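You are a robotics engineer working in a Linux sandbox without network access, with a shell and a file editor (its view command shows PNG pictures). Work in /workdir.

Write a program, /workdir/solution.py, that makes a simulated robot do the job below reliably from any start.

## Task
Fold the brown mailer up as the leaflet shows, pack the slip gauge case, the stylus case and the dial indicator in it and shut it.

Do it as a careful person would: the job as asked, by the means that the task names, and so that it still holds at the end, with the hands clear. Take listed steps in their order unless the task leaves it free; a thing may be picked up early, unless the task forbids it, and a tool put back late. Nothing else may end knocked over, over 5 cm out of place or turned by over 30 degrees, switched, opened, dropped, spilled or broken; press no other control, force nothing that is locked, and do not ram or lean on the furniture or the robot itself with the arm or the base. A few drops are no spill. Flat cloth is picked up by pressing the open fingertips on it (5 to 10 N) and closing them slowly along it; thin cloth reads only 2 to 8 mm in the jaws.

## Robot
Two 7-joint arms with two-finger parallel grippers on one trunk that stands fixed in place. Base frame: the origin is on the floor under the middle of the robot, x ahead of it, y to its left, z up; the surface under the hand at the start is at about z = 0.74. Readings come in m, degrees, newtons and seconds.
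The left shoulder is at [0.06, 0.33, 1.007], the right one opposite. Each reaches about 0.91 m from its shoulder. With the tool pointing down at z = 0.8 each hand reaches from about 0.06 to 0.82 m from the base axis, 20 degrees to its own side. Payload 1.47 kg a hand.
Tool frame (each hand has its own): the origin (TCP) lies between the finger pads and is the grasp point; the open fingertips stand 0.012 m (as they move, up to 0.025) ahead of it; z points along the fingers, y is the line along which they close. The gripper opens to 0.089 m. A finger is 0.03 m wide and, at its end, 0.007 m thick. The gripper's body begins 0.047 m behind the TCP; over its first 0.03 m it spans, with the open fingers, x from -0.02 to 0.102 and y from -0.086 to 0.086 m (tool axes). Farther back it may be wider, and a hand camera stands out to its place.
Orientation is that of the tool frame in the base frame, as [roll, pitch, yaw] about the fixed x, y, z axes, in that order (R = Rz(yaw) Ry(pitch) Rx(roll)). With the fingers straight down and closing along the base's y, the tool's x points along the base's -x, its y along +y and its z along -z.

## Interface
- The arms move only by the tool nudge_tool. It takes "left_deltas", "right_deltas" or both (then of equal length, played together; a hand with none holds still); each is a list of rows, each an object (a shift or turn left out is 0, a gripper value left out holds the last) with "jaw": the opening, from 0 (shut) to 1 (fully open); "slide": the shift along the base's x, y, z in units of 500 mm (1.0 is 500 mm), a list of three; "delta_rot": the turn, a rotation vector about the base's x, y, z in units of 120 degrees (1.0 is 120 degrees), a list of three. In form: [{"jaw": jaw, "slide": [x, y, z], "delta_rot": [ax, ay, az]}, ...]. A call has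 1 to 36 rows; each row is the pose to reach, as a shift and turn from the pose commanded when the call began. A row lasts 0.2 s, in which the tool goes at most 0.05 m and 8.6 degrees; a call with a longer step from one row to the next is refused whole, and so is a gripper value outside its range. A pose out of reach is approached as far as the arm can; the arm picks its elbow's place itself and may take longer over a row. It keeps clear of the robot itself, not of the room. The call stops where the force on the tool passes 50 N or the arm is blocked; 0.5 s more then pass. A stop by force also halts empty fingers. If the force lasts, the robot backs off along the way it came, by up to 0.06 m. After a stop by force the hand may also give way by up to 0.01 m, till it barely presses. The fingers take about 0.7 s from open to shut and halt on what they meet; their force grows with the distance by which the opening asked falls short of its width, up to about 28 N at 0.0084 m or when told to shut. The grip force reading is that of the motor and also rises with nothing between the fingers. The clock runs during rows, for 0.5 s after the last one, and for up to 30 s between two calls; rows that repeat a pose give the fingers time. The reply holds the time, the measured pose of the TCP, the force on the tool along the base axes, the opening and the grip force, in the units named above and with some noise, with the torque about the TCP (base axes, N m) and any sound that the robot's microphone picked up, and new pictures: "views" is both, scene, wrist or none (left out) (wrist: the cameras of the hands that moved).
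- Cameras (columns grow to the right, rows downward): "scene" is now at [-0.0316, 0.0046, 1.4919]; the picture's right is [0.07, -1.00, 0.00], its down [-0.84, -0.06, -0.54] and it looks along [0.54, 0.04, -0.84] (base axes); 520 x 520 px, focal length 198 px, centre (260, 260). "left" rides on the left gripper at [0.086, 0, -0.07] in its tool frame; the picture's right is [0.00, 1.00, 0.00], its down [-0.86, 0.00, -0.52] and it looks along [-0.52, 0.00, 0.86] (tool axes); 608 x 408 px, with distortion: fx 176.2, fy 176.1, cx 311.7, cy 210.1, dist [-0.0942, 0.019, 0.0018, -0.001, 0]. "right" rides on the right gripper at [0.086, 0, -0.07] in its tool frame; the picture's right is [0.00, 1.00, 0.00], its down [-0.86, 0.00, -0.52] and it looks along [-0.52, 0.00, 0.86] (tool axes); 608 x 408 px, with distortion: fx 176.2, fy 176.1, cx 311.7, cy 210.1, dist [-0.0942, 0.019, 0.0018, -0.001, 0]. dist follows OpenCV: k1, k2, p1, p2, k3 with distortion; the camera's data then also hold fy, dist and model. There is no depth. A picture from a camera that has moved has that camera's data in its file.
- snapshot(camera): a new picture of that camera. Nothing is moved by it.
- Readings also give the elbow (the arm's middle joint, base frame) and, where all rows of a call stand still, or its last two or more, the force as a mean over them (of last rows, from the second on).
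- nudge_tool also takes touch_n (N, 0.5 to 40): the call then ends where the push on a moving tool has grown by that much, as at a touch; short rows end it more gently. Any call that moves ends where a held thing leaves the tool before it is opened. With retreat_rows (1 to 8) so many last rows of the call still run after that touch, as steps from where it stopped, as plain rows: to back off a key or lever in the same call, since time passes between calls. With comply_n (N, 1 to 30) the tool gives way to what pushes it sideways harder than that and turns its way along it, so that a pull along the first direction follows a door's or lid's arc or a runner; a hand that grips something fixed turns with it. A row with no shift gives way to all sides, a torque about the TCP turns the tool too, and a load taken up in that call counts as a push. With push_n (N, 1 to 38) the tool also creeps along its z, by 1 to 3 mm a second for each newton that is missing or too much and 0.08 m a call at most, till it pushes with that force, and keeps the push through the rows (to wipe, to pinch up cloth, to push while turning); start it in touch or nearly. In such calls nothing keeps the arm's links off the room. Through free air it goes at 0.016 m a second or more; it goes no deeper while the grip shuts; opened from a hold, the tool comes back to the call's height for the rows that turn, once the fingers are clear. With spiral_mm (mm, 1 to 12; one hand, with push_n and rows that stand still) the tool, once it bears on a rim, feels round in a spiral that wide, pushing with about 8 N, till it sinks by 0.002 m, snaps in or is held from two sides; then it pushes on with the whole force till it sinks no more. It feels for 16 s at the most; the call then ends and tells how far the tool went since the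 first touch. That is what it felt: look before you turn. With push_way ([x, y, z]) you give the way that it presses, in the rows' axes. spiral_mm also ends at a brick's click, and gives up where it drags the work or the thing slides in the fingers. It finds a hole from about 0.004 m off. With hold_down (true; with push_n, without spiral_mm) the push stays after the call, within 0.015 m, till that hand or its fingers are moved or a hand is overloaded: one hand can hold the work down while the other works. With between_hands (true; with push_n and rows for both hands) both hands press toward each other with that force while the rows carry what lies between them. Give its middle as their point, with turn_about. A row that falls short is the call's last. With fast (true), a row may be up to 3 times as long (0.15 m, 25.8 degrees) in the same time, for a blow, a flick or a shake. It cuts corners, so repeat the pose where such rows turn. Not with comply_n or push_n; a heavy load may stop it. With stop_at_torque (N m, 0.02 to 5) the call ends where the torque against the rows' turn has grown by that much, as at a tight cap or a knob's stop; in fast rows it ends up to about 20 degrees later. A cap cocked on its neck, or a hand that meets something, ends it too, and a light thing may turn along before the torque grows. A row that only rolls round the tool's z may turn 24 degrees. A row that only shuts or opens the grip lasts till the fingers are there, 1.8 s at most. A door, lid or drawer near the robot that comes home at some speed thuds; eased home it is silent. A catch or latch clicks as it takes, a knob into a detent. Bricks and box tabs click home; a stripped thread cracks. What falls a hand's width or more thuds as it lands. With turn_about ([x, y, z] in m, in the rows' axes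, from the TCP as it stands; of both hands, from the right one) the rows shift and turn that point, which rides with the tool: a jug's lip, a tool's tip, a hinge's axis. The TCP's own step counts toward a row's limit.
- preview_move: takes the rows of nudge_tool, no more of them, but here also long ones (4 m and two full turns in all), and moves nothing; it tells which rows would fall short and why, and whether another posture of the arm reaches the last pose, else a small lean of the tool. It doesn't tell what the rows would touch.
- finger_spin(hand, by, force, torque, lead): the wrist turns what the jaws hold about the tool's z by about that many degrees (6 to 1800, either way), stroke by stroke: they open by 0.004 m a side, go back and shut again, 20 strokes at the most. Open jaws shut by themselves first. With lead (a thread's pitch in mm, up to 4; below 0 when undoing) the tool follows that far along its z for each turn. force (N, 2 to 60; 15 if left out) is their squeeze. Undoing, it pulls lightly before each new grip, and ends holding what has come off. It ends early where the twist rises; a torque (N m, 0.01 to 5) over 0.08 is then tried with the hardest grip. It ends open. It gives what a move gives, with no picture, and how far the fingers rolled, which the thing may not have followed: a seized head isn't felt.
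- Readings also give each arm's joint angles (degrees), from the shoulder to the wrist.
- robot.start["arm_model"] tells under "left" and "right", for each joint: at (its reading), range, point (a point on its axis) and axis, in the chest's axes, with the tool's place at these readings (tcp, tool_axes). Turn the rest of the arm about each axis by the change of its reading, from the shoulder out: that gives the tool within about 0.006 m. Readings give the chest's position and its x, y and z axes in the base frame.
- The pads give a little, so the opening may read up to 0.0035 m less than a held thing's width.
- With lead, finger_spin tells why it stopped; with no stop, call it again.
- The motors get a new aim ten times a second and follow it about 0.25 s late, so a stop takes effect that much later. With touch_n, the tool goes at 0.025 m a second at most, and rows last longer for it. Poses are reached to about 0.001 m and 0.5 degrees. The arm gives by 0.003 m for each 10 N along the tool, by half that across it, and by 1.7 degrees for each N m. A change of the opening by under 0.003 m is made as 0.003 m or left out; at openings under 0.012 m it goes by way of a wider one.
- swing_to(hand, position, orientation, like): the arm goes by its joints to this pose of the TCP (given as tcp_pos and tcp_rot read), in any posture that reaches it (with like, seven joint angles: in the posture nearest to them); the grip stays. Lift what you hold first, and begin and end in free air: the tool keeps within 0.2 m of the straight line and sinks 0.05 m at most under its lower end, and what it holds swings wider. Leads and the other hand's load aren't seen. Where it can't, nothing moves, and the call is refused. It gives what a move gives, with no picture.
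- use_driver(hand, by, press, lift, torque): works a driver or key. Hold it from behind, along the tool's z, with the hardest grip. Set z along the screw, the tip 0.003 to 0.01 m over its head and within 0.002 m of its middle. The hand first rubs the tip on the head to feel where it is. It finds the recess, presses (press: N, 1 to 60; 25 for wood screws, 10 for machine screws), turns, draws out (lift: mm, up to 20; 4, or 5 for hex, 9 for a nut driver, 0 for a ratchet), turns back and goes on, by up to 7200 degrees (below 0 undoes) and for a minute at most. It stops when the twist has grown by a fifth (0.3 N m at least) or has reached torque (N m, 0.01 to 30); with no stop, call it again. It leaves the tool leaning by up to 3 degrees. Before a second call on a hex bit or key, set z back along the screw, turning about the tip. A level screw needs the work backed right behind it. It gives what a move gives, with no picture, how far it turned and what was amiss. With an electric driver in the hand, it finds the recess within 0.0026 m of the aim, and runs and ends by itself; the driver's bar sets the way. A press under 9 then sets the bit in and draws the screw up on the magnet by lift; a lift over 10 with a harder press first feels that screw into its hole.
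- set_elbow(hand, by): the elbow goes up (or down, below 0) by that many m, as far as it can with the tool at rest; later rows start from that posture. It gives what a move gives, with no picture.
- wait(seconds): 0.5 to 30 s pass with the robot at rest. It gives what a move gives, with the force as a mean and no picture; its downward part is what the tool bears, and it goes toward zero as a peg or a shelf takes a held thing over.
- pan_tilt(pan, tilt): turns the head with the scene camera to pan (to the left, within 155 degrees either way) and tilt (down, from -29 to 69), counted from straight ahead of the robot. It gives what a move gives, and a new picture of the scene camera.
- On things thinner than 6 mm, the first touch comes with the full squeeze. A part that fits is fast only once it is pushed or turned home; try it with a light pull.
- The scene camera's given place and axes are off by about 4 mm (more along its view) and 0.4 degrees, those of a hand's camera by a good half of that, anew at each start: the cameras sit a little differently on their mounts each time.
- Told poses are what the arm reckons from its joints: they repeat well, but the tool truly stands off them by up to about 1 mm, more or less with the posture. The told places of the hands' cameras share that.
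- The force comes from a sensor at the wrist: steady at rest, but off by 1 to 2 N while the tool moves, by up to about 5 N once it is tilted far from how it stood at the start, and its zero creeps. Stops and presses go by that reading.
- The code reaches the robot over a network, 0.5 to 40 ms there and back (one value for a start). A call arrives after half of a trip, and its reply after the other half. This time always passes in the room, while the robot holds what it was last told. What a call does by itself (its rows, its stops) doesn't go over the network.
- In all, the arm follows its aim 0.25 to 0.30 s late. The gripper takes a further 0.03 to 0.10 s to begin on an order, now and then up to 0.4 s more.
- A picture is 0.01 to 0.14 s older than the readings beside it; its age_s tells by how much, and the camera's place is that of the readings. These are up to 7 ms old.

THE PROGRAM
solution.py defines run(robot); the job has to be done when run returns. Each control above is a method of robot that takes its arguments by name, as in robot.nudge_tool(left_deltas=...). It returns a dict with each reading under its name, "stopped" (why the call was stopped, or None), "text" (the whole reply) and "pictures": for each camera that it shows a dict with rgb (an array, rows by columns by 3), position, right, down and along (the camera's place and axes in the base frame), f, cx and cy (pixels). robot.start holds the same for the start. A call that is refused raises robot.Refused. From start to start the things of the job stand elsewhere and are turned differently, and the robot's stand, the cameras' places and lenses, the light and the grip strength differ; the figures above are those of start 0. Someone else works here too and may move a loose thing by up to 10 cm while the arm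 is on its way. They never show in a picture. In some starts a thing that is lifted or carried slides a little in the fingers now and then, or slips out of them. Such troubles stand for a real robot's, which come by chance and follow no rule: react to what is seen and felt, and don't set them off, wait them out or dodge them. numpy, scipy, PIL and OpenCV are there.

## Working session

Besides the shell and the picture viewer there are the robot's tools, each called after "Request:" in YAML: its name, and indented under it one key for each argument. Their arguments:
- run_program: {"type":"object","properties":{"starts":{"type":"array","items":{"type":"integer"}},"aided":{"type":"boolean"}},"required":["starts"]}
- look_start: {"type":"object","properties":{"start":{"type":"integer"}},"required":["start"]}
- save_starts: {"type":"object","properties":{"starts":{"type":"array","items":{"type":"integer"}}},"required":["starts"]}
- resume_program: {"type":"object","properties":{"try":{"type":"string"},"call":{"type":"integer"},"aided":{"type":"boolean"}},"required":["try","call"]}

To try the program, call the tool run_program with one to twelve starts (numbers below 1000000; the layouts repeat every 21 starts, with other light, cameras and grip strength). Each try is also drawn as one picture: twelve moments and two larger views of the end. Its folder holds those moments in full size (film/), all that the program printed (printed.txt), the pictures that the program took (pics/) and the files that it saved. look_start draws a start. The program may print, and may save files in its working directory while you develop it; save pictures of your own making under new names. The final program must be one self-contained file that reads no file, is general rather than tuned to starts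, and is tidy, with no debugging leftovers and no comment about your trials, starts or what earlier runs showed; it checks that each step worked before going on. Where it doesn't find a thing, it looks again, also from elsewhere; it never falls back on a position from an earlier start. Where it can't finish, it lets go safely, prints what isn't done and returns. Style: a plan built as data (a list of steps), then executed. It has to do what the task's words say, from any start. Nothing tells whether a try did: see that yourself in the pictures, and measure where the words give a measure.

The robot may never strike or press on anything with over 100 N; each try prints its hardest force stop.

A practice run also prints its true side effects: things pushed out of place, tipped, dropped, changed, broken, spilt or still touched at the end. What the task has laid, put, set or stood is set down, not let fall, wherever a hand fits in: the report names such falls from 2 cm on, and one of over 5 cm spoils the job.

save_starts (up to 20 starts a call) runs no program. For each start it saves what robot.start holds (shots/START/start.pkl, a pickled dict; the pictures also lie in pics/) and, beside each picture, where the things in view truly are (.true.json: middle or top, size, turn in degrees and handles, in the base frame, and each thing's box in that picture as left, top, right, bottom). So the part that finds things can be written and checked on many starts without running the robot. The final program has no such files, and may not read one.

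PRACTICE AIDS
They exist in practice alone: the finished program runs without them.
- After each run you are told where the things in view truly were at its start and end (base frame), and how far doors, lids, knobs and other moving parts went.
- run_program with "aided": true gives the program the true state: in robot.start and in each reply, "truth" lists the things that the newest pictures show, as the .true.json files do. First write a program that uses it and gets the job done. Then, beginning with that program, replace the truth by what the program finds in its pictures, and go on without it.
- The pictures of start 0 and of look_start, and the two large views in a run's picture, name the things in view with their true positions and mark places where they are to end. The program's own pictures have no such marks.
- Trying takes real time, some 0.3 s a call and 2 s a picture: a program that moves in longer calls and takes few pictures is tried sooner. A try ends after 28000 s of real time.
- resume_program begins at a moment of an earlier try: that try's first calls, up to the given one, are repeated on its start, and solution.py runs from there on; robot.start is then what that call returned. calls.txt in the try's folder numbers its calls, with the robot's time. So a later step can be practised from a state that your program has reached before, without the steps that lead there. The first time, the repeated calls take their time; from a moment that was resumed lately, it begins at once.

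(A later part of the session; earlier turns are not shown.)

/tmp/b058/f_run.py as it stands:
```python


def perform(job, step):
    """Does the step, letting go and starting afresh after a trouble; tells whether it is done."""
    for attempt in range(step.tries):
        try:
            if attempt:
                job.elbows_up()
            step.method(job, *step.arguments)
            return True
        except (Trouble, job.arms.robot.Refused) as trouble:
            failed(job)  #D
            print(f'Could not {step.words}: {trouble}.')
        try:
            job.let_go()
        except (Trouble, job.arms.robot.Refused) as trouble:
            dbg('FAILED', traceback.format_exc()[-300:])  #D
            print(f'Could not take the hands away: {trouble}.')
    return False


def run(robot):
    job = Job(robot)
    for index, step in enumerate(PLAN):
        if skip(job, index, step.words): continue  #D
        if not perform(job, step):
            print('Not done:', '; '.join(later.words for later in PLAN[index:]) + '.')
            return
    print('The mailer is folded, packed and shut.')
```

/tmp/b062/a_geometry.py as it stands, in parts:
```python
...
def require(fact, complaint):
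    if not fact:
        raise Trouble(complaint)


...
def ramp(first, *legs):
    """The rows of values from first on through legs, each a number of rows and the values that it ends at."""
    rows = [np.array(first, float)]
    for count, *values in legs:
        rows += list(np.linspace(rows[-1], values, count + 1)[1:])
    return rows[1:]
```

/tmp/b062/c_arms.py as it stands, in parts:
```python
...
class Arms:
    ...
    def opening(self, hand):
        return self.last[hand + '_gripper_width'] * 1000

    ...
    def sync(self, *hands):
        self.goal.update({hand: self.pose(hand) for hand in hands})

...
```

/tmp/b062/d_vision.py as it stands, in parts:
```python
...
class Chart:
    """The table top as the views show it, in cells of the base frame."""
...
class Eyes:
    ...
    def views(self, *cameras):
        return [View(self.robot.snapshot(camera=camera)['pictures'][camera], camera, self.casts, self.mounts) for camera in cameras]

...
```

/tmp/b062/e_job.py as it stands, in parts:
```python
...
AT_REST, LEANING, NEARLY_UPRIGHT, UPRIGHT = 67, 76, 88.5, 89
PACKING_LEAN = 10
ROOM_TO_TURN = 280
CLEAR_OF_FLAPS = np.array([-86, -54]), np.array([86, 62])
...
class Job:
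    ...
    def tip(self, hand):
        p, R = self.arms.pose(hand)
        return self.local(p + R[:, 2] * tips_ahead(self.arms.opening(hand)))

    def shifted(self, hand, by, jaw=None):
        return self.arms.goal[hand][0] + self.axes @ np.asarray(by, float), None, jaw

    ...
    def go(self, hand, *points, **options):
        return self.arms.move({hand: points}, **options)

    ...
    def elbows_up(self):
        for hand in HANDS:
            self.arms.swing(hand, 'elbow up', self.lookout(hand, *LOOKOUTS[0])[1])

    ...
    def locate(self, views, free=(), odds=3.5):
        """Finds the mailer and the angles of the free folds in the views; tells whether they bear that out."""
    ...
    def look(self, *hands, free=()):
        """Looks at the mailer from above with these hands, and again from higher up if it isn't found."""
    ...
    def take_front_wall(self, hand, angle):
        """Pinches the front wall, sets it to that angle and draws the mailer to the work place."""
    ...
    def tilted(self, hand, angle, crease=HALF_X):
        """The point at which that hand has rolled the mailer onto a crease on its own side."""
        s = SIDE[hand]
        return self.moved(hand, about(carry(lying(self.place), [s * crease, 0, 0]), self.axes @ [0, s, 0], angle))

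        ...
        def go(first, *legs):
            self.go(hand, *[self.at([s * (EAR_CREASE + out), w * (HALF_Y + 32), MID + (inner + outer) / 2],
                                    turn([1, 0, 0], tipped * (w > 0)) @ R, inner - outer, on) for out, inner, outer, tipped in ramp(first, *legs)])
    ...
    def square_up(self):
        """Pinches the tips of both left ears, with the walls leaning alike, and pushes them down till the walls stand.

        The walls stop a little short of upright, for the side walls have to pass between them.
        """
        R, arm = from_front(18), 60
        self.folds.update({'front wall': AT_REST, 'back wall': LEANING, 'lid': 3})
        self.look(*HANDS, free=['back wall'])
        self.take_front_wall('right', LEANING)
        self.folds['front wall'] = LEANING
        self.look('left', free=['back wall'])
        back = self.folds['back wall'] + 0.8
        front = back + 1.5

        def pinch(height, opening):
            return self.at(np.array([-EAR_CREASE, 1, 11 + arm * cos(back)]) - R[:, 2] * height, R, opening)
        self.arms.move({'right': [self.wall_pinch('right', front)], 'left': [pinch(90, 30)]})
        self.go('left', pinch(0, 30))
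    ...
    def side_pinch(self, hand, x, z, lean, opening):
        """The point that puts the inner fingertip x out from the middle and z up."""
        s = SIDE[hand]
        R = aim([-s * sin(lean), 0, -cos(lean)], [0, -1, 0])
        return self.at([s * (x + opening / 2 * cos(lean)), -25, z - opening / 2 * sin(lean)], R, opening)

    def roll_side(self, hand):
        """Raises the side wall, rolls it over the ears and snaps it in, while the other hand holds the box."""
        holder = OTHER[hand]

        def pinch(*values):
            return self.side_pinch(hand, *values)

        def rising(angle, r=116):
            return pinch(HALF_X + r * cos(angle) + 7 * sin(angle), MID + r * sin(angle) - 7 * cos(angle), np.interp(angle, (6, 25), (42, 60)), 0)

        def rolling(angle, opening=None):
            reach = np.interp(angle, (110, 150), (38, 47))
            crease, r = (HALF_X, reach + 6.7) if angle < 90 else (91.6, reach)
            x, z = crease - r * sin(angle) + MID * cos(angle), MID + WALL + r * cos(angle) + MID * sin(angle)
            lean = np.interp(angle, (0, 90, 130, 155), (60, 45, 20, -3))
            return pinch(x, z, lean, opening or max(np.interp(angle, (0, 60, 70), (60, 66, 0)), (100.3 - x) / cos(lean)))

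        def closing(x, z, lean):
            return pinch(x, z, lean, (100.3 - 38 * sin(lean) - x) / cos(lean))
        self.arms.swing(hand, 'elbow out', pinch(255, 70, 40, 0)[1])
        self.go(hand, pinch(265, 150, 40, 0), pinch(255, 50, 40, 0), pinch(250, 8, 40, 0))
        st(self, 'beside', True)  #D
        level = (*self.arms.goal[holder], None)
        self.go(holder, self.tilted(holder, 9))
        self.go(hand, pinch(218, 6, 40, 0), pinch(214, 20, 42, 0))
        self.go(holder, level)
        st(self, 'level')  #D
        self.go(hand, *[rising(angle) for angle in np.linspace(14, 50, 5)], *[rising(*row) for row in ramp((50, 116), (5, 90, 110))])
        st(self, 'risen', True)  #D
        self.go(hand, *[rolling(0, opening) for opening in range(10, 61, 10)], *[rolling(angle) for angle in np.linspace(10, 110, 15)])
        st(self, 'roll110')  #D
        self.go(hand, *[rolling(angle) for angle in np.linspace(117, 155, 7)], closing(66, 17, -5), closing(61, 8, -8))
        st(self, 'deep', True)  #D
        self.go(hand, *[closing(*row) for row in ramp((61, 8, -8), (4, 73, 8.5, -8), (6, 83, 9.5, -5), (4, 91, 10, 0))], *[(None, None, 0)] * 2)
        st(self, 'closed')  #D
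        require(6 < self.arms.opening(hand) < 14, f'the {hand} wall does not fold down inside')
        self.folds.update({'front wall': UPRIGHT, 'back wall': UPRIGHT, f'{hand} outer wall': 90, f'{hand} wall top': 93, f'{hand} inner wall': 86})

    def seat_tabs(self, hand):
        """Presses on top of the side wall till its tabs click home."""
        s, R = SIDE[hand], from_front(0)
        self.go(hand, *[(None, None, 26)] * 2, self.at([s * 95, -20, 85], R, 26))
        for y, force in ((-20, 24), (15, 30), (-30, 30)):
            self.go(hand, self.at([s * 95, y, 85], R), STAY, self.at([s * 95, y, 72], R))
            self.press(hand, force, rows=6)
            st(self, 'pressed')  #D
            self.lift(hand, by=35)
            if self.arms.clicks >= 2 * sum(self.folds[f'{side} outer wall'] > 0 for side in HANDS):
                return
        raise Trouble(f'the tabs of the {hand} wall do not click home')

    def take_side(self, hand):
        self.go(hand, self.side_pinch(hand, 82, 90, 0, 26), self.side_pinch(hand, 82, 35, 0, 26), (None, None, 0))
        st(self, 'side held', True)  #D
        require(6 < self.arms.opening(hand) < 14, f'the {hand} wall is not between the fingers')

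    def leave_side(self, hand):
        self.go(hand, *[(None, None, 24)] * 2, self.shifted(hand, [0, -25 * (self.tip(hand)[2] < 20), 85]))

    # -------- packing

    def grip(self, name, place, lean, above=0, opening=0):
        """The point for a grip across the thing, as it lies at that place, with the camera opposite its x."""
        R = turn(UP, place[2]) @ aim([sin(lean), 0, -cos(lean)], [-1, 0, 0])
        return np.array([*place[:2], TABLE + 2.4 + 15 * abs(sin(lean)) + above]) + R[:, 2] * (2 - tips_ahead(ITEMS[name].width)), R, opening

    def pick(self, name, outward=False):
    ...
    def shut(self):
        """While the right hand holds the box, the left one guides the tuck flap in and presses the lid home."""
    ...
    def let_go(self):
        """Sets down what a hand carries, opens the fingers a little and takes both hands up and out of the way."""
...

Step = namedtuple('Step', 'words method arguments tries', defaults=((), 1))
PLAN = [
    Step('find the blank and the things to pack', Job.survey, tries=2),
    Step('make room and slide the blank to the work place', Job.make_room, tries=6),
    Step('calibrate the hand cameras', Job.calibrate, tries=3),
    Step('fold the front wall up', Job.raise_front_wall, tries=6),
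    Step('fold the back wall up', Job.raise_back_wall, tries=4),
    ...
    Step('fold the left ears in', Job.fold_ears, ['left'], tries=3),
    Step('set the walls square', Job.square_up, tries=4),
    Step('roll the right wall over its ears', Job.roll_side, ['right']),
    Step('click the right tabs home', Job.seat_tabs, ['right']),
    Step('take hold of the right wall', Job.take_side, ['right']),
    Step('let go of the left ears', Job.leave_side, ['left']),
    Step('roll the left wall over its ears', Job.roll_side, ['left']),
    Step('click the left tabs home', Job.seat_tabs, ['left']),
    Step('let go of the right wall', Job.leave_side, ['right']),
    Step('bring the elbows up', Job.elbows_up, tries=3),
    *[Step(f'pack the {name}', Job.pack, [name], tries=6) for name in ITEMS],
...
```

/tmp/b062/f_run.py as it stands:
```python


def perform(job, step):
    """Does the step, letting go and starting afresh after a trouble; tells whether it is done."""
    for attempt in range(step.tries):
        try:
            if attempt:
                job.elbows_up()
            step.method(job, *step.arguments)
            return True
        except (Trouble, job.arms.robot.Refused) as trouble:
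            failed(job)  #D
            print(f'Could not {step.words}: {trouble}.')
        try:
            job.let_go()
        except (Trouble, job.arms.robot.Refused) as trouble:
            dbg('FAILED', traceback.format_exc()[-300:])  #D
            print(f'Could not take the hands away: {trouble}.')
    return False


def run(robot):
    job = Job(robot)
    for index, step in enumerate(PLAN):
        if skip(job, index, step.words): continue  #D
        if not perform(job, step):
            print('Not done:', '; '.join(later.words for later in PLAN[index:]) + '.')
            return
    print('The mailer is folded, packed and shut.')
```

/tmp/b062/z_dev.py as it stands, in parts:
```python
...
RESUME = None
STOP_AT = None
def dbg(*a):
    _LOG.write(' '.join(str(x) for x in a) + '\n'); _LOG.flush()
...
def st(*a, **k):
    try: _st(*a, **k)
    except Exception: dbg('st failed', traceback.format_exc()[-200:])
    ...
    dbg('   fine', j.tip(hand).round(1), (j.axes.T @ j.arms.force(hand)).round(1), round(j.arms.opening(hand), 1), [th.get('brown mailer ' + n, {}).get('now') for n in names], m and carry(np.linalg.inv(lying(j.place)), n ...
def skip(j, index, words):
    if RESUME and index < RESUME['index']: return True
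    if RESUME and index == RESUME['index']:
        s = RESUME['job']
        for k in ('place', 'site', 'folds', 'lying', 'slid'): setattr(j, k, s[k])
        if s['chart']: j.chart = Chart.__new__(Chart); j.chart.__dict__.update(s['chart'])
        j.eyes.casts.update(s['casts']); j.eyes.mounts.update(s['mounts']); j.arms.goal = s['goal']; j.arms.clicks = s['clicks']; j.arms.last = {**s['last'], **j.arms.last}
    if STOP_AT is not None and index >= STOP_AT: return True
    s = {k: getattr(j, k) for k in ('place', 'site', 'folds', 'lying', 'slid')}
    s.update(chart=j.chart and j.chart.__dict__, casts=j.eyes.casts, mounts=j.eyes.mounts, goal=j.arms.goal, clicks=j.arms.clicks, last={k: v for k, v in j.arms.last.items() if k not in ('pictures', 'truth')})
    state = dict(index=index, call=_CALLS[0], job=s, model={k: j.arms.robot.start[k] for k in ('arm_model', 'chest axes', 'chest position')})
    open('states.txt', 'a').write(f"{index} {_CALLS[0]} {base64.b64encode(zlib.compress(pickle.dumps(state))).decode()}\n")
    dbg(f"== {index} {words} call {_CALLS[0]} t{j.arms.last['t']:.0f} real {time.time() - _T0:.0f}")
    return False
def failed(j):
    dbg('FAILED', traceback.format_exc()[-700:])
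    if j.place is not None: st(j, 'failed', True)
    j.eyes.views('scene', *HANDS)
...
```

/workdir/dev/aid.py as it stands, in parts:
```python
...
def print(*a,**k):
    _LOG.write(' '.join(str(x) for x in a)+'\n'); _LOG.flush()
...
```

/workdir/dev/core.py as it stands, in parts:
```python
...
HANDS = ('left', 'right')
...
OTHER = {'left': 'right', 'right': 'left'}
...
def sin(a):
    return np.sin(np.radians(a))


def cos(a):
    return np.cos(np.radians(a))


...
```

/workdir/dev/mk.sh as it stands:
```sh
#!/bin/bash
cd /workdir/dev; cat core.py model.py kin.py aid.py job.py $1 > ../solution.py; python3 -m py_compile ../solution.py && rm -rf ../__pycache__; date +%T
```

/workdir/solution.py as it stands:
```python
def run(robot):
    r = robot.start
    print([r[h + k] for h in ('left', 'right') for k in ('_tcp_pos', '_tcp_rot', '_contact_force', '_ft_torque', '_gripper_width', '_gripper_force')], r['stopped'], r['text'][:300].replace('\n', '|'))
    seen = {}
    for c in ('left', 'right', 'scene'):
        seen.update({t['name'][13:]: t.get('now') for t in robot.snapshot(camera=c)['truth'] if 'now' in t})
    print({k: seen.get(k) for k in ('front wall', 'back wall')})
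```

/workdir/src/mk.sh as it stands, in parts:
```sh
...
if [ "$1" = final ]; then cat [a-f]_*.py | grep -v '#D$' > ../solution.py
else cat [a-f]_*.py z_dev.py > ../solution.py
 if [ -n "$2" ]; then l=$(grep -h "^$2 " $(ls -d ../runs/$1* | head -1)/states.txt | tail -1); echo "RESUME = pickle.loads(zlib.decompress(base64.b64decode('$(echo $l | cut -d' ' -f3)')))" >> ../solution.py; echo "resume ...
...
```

```bash
cd /workdir/src && python3 - <<'E'
s=open('e_job.py').read()
def rep(a,b,n=1):
    global s
    assert s.count(a)==n,(a,s.count(a))
    s=s.replace(a,b)
rep("""        self.go(hand, pinch(265, 150, 40, 0), pinch(255, 50, 40, 0), pinch(250, 8, 40, 0))
        st(self, 'beside', True)  #D
        level = (*self.arms.goal[holder], None)
        self.go(holder, self.tilted(holder, 9))
        self.go(hand, pinch(218, 6, 40, 0), pinch(214, 20, 42, 0))
        self.go(holder, level)
        st(self, 'level')  #D
        self.go(hand, *[rising(angle) for angle in np.linspace(14, 50, 5)], *[rising(*row) for row in ramp((50, 116), (5, 90, 110))])
        st(self, 'risen', True)  #D
        self.go(hand, *[rolling(0, opening) for opening in range(10, 61, 10)], *[rolling(angle) for angle in np.linspace(10, 110, 15)])
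        st(self, 'roll110')  #D
        self.go(hand, *[rolling(angle) for angle in np.linspace(117, 155, 7)], closing(66, 17, -5), closing(61, 8, -8))
""","""        if self.folds[outer] < 25:
            self.get_under_side(hand)
            self.go(hand, *[rising(angle) for angle in np.linspace(14, 50, 5)], *[rising(*row) for row in ramp((50, 116), (5, 90, 110))])
            astride = [*[rolling(0, opening) for opening in range(10, 61, 10)], *[rolling(angle) for angle in (10, 17, 24)]]
        else:
            self.go(hand, pinch(265, 150, 40, 0), *[pinch(*row, 0) for row in ramp((265, 150, 40), (3, 255, 23, 45), (5, 150, 23, 50), (6, 110, 54, 55))])
            astride = [pinch(110 - opening * cos(55), 54 + opening * sin(55), 55, opening) for opening in range(10, 61, 10)]
        st(self, 'risen', True)  #D
        self.set_side(hand, SPRUNG_SIDE)
        self.go(hand, *astride, *[rolling(angle) for angle in np.linspace(31, 110, 12)])
        st(self, 'roll110')  #D
        self.go(hand, *[rolling(angle) for angle in np.linspace(117, 155, 7)], closing(66, 17, -5), closing(61, 8, -8))
""")
rep("""        \"\"\"Raises the side wall, rolls it over the ears and snaps it in, while the other hand holds the box.\"\"\"
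        holder = OTHER[hand]

""","""        \"\"\"Raises the side wall, from flat or from half open, and rolls it over the ears, while the other hand holds the box.\"\"\"
""")
rep("self.folds[outer] < 25","self.folds[f'{hand} outer wall'] < 25")
rep("""    def roll_side(self, hand):
""","""    def set_side(self, hand, angles):
        self.folds.update(zip((f'{hand} outer wall', f'{hand} wall top', f'{hand} inner wall'), angles))

    def half_open(self, hand):
        return [f'{hand} outer wall'] if self.folds[f'{hand} outer wall'] else []

    def get_under_side(self, hand):
        \"\"\"The other hand tilts the box for a fingertip to get under the flat side wall; then the back wall has still to stand.\"\"\"
        holder, place = OTHER[hand], self.place
        self.go(hand, *[self.side_pinch(hand, x, z, 40, 0) for x, z in ((265, 150), (255, 50), (250, 8))])
        st(self, 'beside', True)  #D
        level = (*self.arms.goal[holder], None)
        self.go(holder, self.tilted(holder, 9))
        self.go(hand, self.side_pinch(hand, 218, 6, 40, 0), self.side_pinch(hand, 214, 20, 42, 0))
        self.go(holder, level)
        st(self, 'level')  #D
        self.locate(self.eyes.views(*HANDS), ['back wall'])
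        st(self, 'checked', look=True)  #D
        self.place = place
        require(self.folds['back wall'] > 82, 'the ears have slid in the fingers')

    def roll_side(self, hand):
""")
rep("""        self.folds.update({'front wall': UPRIGHT, 'back wall': UPRIGHT, f'{hand} outer wall': 90, f'{hand} wall top': 93, f'{hand} inner wall': 86})
""","")
rep("""for side in HANDS):
                return
""","""for side in HANDS):
                self.set_side(hand, LOCKED_SIDE)
                self.folds.update({'front wall': UPRIGHT, 'back wall': UPRIGHT})
                return
""")
rep("""    def leave_side(self, hand):
        self.go(hand, *[(None, None, 24)] * 2, self.shifted(hand, [0, -25 * (self.tip(hand)[2] < 20), 85]))
""","""    def leave_side(self, hand):
        self.go(hand, *[(None, None, 24)] * 2, self.shifted(hand, [0, -25 * (self.tip(hand)[2] < 20), 85]))

    def change_hold(self):
        \"\"\"The right hand takes the box over from the left one, or from where it stands.\"\"\"
        if self.arms.opening('left') > 8:
            self.look(*HANDS, free=self.half_open('left'))
        self.take_side('right')
        self.leave_side('left')
""")
rep("""        self.look(*HANDS, free=['back wall'])
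        self.take_front_wall('right', LEANING)
""","""        self.look(*HANDS, free=[*self.half_open('right'), 'back wall'])
        self.take_front_wall('right', LEANING)
""")
rep("PACKING_LEAN = 10\n","SPRUNG_SIDE, LOCKED_SIDE = (40, 28, 63), (90, 93, 86)\nPACKING_LEAN = 10\n")
rep("""Step = namedtuple('Step', 'words method arguments tries', defaults=((), 1))
""","""# After a trouble the plan goes back by so many steps, as long as the step has tries left.
Step = namedtuple('Step', 'words method arguments tries back', defaults=((), 1, 0))
""")
rep("""Job.square_up, tries=4),
    Step('roll the right wall over its ears', Job.roll_side, ['right']),
    Step('click the right tabs home', Job.seat_tabs, ['right']),
    Step('take hold of the right wall', Job.take_side, ['right']),
    Step('let go of the left ears', Job.leave_side, ['left']),
    Step('roll the left wall over its ears', Job.roll_side, ['left']),
    Step('click the left tabs home', Job.seat_tabs, ['left']),
    Step('let go of the right wall', Job.leave_side, ['right']),
""","""Job.square_up, tries=6),
    Step('roll the right wall over its ears', Job.roll_side, ['right'], tries=4, back=1),
    Step('click the right tabs home', Job.seat_tabs, ['right'], tries=3, back=2),
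    Step('take hold of the right wall', Job.change_hold, tries=3),
    Step('roll the left wall over its ears', Job.roll_side, ['left'], tries=4, back=1),
    Step('click the left tabs home', Job.seat_tabs, ['left'], tries=3, back=2),
    Step('let go of the right wall', Job.leave_side, ['right'], tries=2),
""")
open('e_job.py','w').write(s)
open('f_run.py','w').write('''

def attempt(job, step, afresh):
    """Does the step, or lets go after a trouble; tells whether it is done."""
    try:
        if afresh:
            job.elbows_up()
        step.method(job, *step.arguments)
        return True
    except (Trouble, job.arms.robot.Refused) as trouble:
        failed(job)  #D
        print(f'Could not {step.words}: {trouble}.')
    try:
        job.let_go()
    except (Trouble, job.arms.robot.Refused) as trouble:
        dbg('FAILED', traceback.format_exc()[-300:])  #D
        print(f'Could not take the hands away: {trouble}.')
    return False


def run(robot):
    job, tries = Job(robot), [step.tries for step in PLAN]
    index, done = 0, True
    index, done = resumed(job)  #D
    while index < len(PLAN):
        if skip(job, index, PLAN[index].words): return  #D
        done = attempt(job, PLAN[index], afresh=not done)
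        if done:
            index += 1
        elif tries[index] > 1:
            tries[index] -= 1
            index -= PLAN[index].back
        else:
            print('Not done:', '; '.join(step.words for step in PLAN[index:]) + '.')
            return
    print('The mailer is folded, packed and shut.')
''')
z=open('z_dev.py').read()
a=z.index("def skip(");b=z.index("    if STOP_AT is not None")
z=z[:a]+'''HOOK = None
def resumed(j):
    if not RESUME: return 0, True
    s = RESUME['job']
    for k in ('place', 'site', 'folds', 'lying', 'slid'): setattr(j, k, s[k])
    if s['chart']: j.chart = Chart.__new__(Chart); j.chart.__dict__.update(s['chart'])
    j.eyes.casts.update(s['casts']); j.eyes.mounts.update(s['mounts']); j.arms.goal = s['goal']; j.arms.clicks = s['clicks']; j.arms.last = {**s['last'], **j.arms.last}
    return HOOK(j) if HOOK else (RESUME['index'], True)
def skip(j, index, words):
'''+z[b:]
open('z_dev.py','w').write(z)
E
./mk.sh 062_start209 8 12 && cat >> ../solution.py <<'E'
def HOOK(j):
    j.arms.sync(*HANDS); j.folds.update({'front wall': 67}); j.set_side('right', SPRUNG_SIDE)
    return 7, False
E
```

```text
resume 062_start209 call 208
19:38:14
```

Request:
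resume_program:
  try: "059_start209"
  call: 240
  aided: true

```text
start 209: the program ran to its end; ended at 639 s after 148 calls; force stops 0; side effects: none; picture: runs/066_start209/film.png
truly, at the start (base frame, m): brown mailer middle [0.605, -0.089, 0.741], turned 54.0 degrees; slip gauge case middle [0.407, -0.362, 0.749], turned -168.0 degrees; brown mailer inside top [0.602, -0.087, 0.743], turned 54.0 degrees; stylus case middle [0.589, -0.384, 0.748], turned 68.0 degrees; dial indicator middle [0.439, 0.321, 0.748], turned -124.0 degrees; brown mailer right lid wing middle [0.52, 0.111, 0.741], turned to 0.0 degrees (shut 90.0, open 0.0); brown mailer lid middle [0.454, 0.021, 0.741], turned to -0.0 degrees (shut 90.0, open 0.0); brown mailer right back ear middle [0.602, 0.065, 0.741], turned to 0.0 degrees (shut 90.0, open 0.0); brown mailer tuck flap middle [0.383, 0.074, 0.741], turned to -0.0 degrees (shut 90.0, open 0.0); brown mailer back wall middle [0.529, -0.033, 0.741], turned to -0.0 degrees (shut 90.0, open 0.0); brown mailer left inner wall middle [0.485, -0.252, 0.741], turned to 0.0 degrees (shut 90.0, open 0.0); brown mailer right outer wall middle [0.682, 0.017, 0.741], turned to 0.0 degrees (shut 90.0, open 0.0); brown mailer left lid wing middle [0.388, -0.068, 0.741], turned to 0.0 degrees (shut 90.0, open 0.0); brown mailer left wall top middle [0.506, -0.224, 0.741], turned to 0.0 degrees (shut 90.0, open 0.0); brown mailer right wall top middle [0.703, 0.046, 0.741], turned to 0.0 degrees (shut 90.0, open 0.0); brown mailer left outer wall middle [0.527, -0.195, 0.741], turned to 0.0 degrees (shut 90.0, open 0.0)
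truly, at the end (base frame, m): brown mailer middle [0.494, -0.011, 0.741], turned -89.0 degrees; slip gauge case middle [0.426, -0.482, 0.749], turned -64.0 degrees; brown mailer inside top [0.498, -0.011, 0.743], turned -89.0 degrees; stylus case middle [0.575, -0.481, 0.748], turned 125.0 degrees; dial indicator middle [0.463, 0.46, 0.748], turned 143.0 degrees; brown mailer right inner wall middle [0.496, -0.139, 0.812], turned to 68.7 degrees (shut 90.0, open 0.0); brown mailer left lid wing middle [0.577, 0.101, 0.865], turned to -1.1 degrees (shut 90.0, open 0.0); brown mailer right lid wing middle [0.579, -0.122, 0.865], turned to -1.0 degrees (shut 90.0, open 0.0); brown mailer tuck flap middle [0.591, -0.01, 0.952], turned to 0.0 degrees (shut 90.0, open 0.0); brown mailer right front ear middle [0.447, -0.105, 0.781], turned to 93.5 degrees (shut 90.0, open 0.0); brown mailer left front ear middle [0.445, 0.083, 0.781], turned to 89.7 degrees (shut 90.0, open 0.0); brown mailer lid middle [0.578, -0.01, 0.865], turned to 2.1 degrees (shut 90.0, open 0.0); brown mailer right wall top middle [0.496, -0.161, 0.787], turned to 26.0 degrees (shut 90.0, open 0.0); brown mailer left back ear middle [0.534, 0.084, 0.777], turned to 89.7 degrees (shut 90.0, open 0.0); brown mailer right back ear middle [0.536, -0.104, 0.777], turned to 93.7 degrees (shut 90.0, open 0.0); brown mailer right outer wall middle [0.496, -0.134, 0.763], turned to 40.4 degrees (shut 90.0, open 0.0)
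truly, parts that move: brown mailer right lid wing turns from 90 (shut) to 0 (open) degrees: 0 at the start, -1.3 to 0 on the way, -1 at the end; brown mailer lid turns from 90 (shut) to 0 (open) degrees: -0 at the start, -0.2 to 4.3 on the way, 2.1 at the end; brown mailer right back ear turns from 90 (shut) to 0 (open) degrees: 0 at the start, 0 to 105.8 on the way, 93.7 at the end; brown mailer tuck flap turns from 90 (shut) to 0 (open) degrees: -0 at the start, -0 to -0 on the way, 0 at the end; brown mailer back wall turns from 90 (shut) to 0 (open) degrees: -0 at the start, -0 to 87.9 on the way, 79 at the end; brown mailer left inner wall turns from 90 (shut) to 0 (open) degrees: 0 at the start, 0 to 0.5 on the way, 0.4 at the end; brown mailer right outer wall turns from 90 (shut) to 0 (open) degrees: 0 at the start, 0 to 90.4 on the way, 40.4 at the end; brown mailer left lid wing turns from 90 (shut) to 0 (open) degrees: 0 at the start, -1.3 to 0 on the way, -1.1 at the end
Could not click the right tabs home: the tabs of the right wall do not click home.
Could not click the right tabs home: the tabs of the right wall do not click home.
Could not click the right tabs home: the tabs of the right wall do not click home.
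Not done: click the right tabs home; take hold of the right wall; roll the left wall over its ears; click the left tabs home; let go of the right wall; bring the elbows up; pack the slip gauge case; pack the stylus case; pack the dial indicator; take hold of the wings; fold the wings in; take hold of the tuck flap; fold the tuck flap; shut the lid; make sure that the lid stays shut.
```

```bash
cd /workdir/src && wc -l *.py && cat mk.sh && cat /workdir/runs/066_start209/log.txt | tail -80
```

```text
  113 a_geometry.py
   88 b_model.py
  196 c_arms.py
  276 d_vision.py
  880 e_job.py
   36 f_run.py
   18 t_loc.py
   93 t_mock.py
   32 t_ring.py
   24 t_show.py
   24 t_v1.py
   15 t_v2.py
   78 z_dev.py
 1873 total
#!/bin/bash
# mk.sh            dev build;   mk.sh RUN INDEX [STOP]  resume build;   mk.sh final
cd /workdir/src
if [ "$1" = final ]; then cat [a-f]_*.py | grep -v '#D$' > ../solution.py
else cat [a-f]_*.py z_dev.py > ../solution.py
 if [ -n "$2" ]; then l=$(grep -h "^$2 " $(ls -d ../runs/$1* | head -1)/states.txt | tail -1); echo "RESUME = pickle.loads(zlib.decompress(base64.b64decode('$(echo $l | cut -d' ' -f3)')))" >> ../solution.py; echo "resume $(basename $(ls -d ../runs/$1* | head -1)) call $(echo $l | cut -d' ' -f2)"; fi
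 [ -n "$3" ] && echo "STOP_AT = $3" >> ../solution.py
fi
python3 -m py_compile ../solution.py && rm -rf ../__pycache__; date +%T
pinched t500 L(-141,-60,180)F(-1,-0,0)w89q[20,-7,7,130,1,56,-138] R(62,-71,37)F(-0,1,0)w3q[19,11,22,136,-37,33,-18] B(2,-0,2;-0) bw=77 fw=76 lfe=90 riw=71 
brought t500 L(-146,-61,180)F(-1,-0,0)w89q[20,-7,7,130,1,56,-138] R(61,-71,37)F(-0,1,0)w3q[18,11,22,137,-37,33,-18] B(1,0,2;0) bw=76 fw=76 lfe=90 riw=71 
  fit 6 [497.4 -10.9 -90.   75.9] [0.7 1.  0.3 0.7] 226 25
looked t501 P(497.4,-10.9,-90.0) front wall~76 back wall~76 lid~3 B(1.1,-2.4,2.0;0) bw=76 fw=76 lbe=90 lfe=90 riw=71 
astride t504 L(-96,1,24)F(-0,-0,0)w30q[23,16,6,134,-37,17,-117] R(62,-69,38)F(-1,1,0)w3q[17,12,22,135,-34,34,-22] B(2,1,2;0) lbe=90 lfe=90 riw=71 
   fine [-96.3   0.8  24.5] [-0.1 -0.3  0.5] 29.5 [77.4, None] [2.1 0.6 2. ]
   fine [-96.2   0.8  24.9] [ 0.  -0.1  0.6] 3.2 [77.2, 74.9] [ 0.1 -0.4  2. ]
   fine [-94.    1.9  16.4] [-0.2 -3.1 11.2] 2.9 [85.0, 81.5] [0.1 1.6 1. ]
   fine [-93.7   2.   15.9] [-0.6 -4.  13.3] 3.2 [85.5, 82.0] [0.1 1.6 2. ]
   fine [-93.8   2.2  13.8] [-0.7 -3.7 12.3] 3.2 [87.8, 84.0] [0.1 1.6 2. ]
   fine [-94.    2.1  13.2] [-0.9 -2.3 12.1] 3.2 [88.5, 84.7] [0.1 1.6 2. ]
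   fine [-93.7   2.4  12.4] [-0.9 -2.1 11.8] 3.2 [89.4, 85.5] [0.1 1.6 2. ]
   fine [-96.2   0.6  12.4] [ 0.2 -0.1  0.9] 3.2 [89.5, 85.7] [-0.9 -0.4  2. ]
  fit 6 [499.5  -9.4 -90.1  84.7] [0.5 0.5 0.2 0.5] 293 15
looked t519 P(499.5,-9.4,-90.1) front wall~88 back wall~85 lid~3 B(0.6,-1.5,2.0;0) bw=86 fw=90 lbe=90 lfe=90 riw=71 
== 8 roll the right wall over its ears call 282 t520 real 383
SWING right elbow out [ -98.   66.  126.  118.  -18.   82. -143.] [ -96.3   67.9  126.7  118.3  -19.7   83.  -140.8] 525.0 None
risen t530 L(-95,-2,12)F(-1,-0,1)w3q[24,18,4,135,-40,15,-114] R(110,-25,53)F(1,-0,1)w0q[-79,88,74,136,-54,36,-150] B(0,-2,3;0)t1 lbe=90 lfe=90 riw=71 row=81 
roll110 t534 L(-94,-2,12)F(-2,-0,0)w3 R(79,-25,40)F(2,-0,1)w49 B(-1,-1,2;0) riw=85 row=87 
deep t537 L(-94,-2,12)F(0,-0,1)w3q[24,18,4,135,-40,15,-114] R(84,-24,11)F(-1,1,-1)w46q[-29,50,69,118,-60,64,-107] B(0,-2,2;0) lbe=90 lfe=90 rbe=89 rfe=89 riw=106 row=88 
closed t541 L(-94,-2,13)F(1,-1,3)w3 R(96,-25,9)F(-1,1,-0)w9 B(1,-2,4;0)t1 lbe=89 lfe=89 rbe=90 rfe=90 riw=121 row=90 
== 9 click the right tabs home call 288 t541 real 449
pressed t546 L(-95,-2,12)F(0,1,0)w3 R(92,-20,68)F(3,-6,24)w0 B(0,-2,1;0) lbe=90 lfe=90 rfe=89 riw=86 row=52 
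  astray right [ -0.5  -3.2 -11.8] 0.5 0.4 547.0
pressed t550 L(-95,-2,12)F(-0,1,0)w3 R(93,16,67)F(6,-6,29)w0 B(-1,-1,1;0) lbe=90 lfe=90 rbe=99 riw=86 row=51 
  astray right [ -1.1  -2.3 -15.9] 0.4 0.7 550.9
pressed t554 L(-95,-2,12)F(-0,1,0)w3 R(92,-29,67)F(5,-8,30)w0 B(-1,-1,1;0) lbe=90 lfe=90 rbe=106 rfe=103 riw=86 row=50 
  astray right [ -1.1  -2.5 -13.7] 0.2 0.5 555.0
FAILED Traceback (most recent call last):
  File "solution.py", line 1561, in attempt
    step.method(job, *step.arguments)
    ~~~~~~~~~~~^^^^^^^^^^^^^^^^^^^^^^
  File "solution.py", line 1226, in seat_tabs
    raise Trouble(f'the tabs of the {hand} wall do not click home')
<run_path>.Trouble: the tabs of the right wall do not click home

failed t555 L(-95,-1,12)F(0,-0,1)w3q[24,18,4,135,-40,15,-114] R(95,-30,88)F(0,0,-0)w0q[-46,43,84,124,-50,62,-116] B(0,-1,2;0) lbe=90 lfe=90 riw=72 row=50 
== 7 set the walls square call 306 t561 real 512
SWING left elbow up [  13.  -20.   -2.  108.   -1.   91. -154.] [  14.7  -19.9   -3.4  108.3   -1.1   91.6 -153.7] 564.3 None
SWING right elbow up [  13.  -20.   -2.  108.   -1.   91. -154.] [  13.7  -19.7   -2.7  108.1   -1.    91.7 -154. ] 568.8 None
  fit 6 [494.8  -8.7 -89.9  51.   77.7] [0.3 0.6 0.1 1.  0.3] 511 48
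looked t572 P(494.8,-8.7,-89.9) front wall~67 back wall~78 lid~3 B(1.3,-0.8,1.0;-0) lbe=90 lfe=90 riw=72 
pinched t577 L(-145,-59,180)F(-1,-0,0)w89q[21,-7,6,130,1,56,-138] R(62,-71,37)F(-0,1,0)w3q[18,11,22,137,-37,33,-17] B(1,0,2;-0) fw=75 lfe=90 riw=72 
brought t578 L(-146,-60,180)F(-0,-0,0)w89q[21,-7,6,130,1,56,-138] R(61,-71,37)F(-1,1,0)w3q[18,11,22,137,-37,33,-18] B(1,0,2;0) fw=75 lfe=90 riw=72 
  fit 6 [497.3 -10.3 -90.2  75.1] [0.8 1.  0.4 0.8] 221 24
looked t578 P(497.3,-10.3,-90.2) front wall~76 back wall~75 lid~3 B(0.7,-2.3,2.0;0) bw=76 fw=75 lbe=90 lfe=90 riw=72 
astride t581 L(-95,1,25)F(0,-0,1)w30q[23,16,6,134,-37,17,-117] R(62,-70,37)F(0,1,0)w3q[17,11,22,136,-35,34,-20] B(1,-0,2;0) lbe=90 lfe=90 riw=72 
   fine [-95.3   0.8  25. ] [ 0.3 -0.4  0.9] 29.5 [76.9, 75.3] [ 0.7 -0.3  2. ]
   fine [-95.3   1.1  25.1] [ 0.  -0.2  0.6] 3.2 [76.8, 75.2] [-0.3 -0.3  2. ]
   fine [-93.5   2.7  17.4] [-0.3 -4.2 13.7] 3.2 [84.1, 81.5] [0.7 1.7 1. ]
   fine [-93.1   2.9  15.7] [-0.5 -2.8 13.2] 3.2 [85.8, 83.0] [0.7 1.7 1. ]
   fine [-93.2   2.8  14.1] [-0.7 -2.5 12.5] 3.2 [87.4, 84.6] [0.7 1.7 1. ]
   fine [-93.5   2.8  13. ] [-0.7 -2.5 12. ] 3.2 [88.5, 85.6] [0.7 1.7 2. ]
   fine [-93.6   2.7  10.7] [-0.5 -2.1 10.4] 3.2 [90.8, 87.8] [0.7 1.7 1. ]
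   fine [-95.5   1.1  10.9] [-0.2 -0.2  1.3] 2.9 [90.8, 87.9] [-0.3 -0.3  2. ]
  fit 6 [498.6  -9.2 -90.1  86.5] [0.5 0.5 0.2 0.5] 288 17
looked t596 P(498.6,-9.2,-90.1) front wall~88 back wall~87 lid~3 B(0.8,-1.6,2.0;0) bw=88 fw=91 lbe=90 lfe=90 riw=72 
== 8 roll the right wall over its ears call 331 t597 real 615
SWING right elbow out [ -98.   66.  126.  118.  -18.   82. -143.] [ -96.2   68.1  126.6  118.2  -19.6   83.2 -141.1] 602.8 None
risen t608 L(-95,0,11)F(-1,0,1)w3q[25,18,4,134,-41,15,-113] R(109,-25,54)F(1,-0,1)w0q[-78,88,74,136,-54,36,-149] B(0,-1,2;1) lbe=90 lfe=90 riw=72 row=82 
roll110 t612 L(-95,0,11)F(-1,0,0)w3 R(77,-25,41)F(1,-0,1)w52 B(0,-1,2;0) riw=82 row=89 
deep t615 L(-94,0,11)F(-0,-0,0)w3q[25,18,4,134,-41,15,-113] R(83,-24,12)F(0,1,1)w45q[-28,49,68,118,-60,64,-107] B(0,-1,2;0) lbe=90 lfe=90 riw=106 row=90 
closed t619 L(-94,0,12)F(-0,-0,2)w3 R(95,-25,9)F(1,1,-0)w9 B(0,-1,3;0)t1 lbe=90 lfe=90 rbe=90 rfe=90 riw=121 row=90 
== 9 click the right tabs home call 337 t619 real 690
pressed t624 L(-94,0,11)F(1,0,0)w3 R(92,-19,68)F(4,-5,24)w0 B(0,-1,1;0) lbe=90 lfe=90 rbe=97 rfe=96 riw=88 row=35 
STOP stopped in row 2 (right hand): the held thing left the tool; the commanded pose is now the measured one
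pressed t629 L(-94,0,11)F(1,1,0)w3 R(87,16,61)F(-1,-7,29)w0 B(0,0,2;1) lbe=90 lfe=90 lid=-0 rbe=105 riw=90 row=33 
  astray right [ -1.3  -7.  -16.2] 1.3 1.4 629.8
pressed t633 L(-94,0,11)F(0,-0,0)w3 R(91,-27,62)F(3,-2,31)w0 B(0,-1,2;0) fw=92 lbe=90 lfe=90 rfe=105 riw=91 row=30 
  astray right [ -3.2  -4.2 -15. ] 0.5 0.6 633.9
FAILED Traceback (most recent call last):
  File "solution.py", line 1561, in attempt
    step.method(job, *step.arguments)
    ~~~~~~~~~~~^^^^^^^^^^^^^^^^^^^^^^
  File "solution.py", line 1226, in seat_tabs
    raise Trouble(f'the tabs of the {hand} wall do not click home')
<run_path>.Trouble: the tabs of the right wall do not click home

failed t634 L(-94,0,11)F(0,-0,0)w3q[25,18,4,134,-41,15,-113] R(96,-30,82)F(-0,1,0)w0q[-46,43,82,124,-50,61,-115] B(0,-1,2;0) fw=92 lbe=90 lfe=90 riw=75 row=37 
END real 764
```

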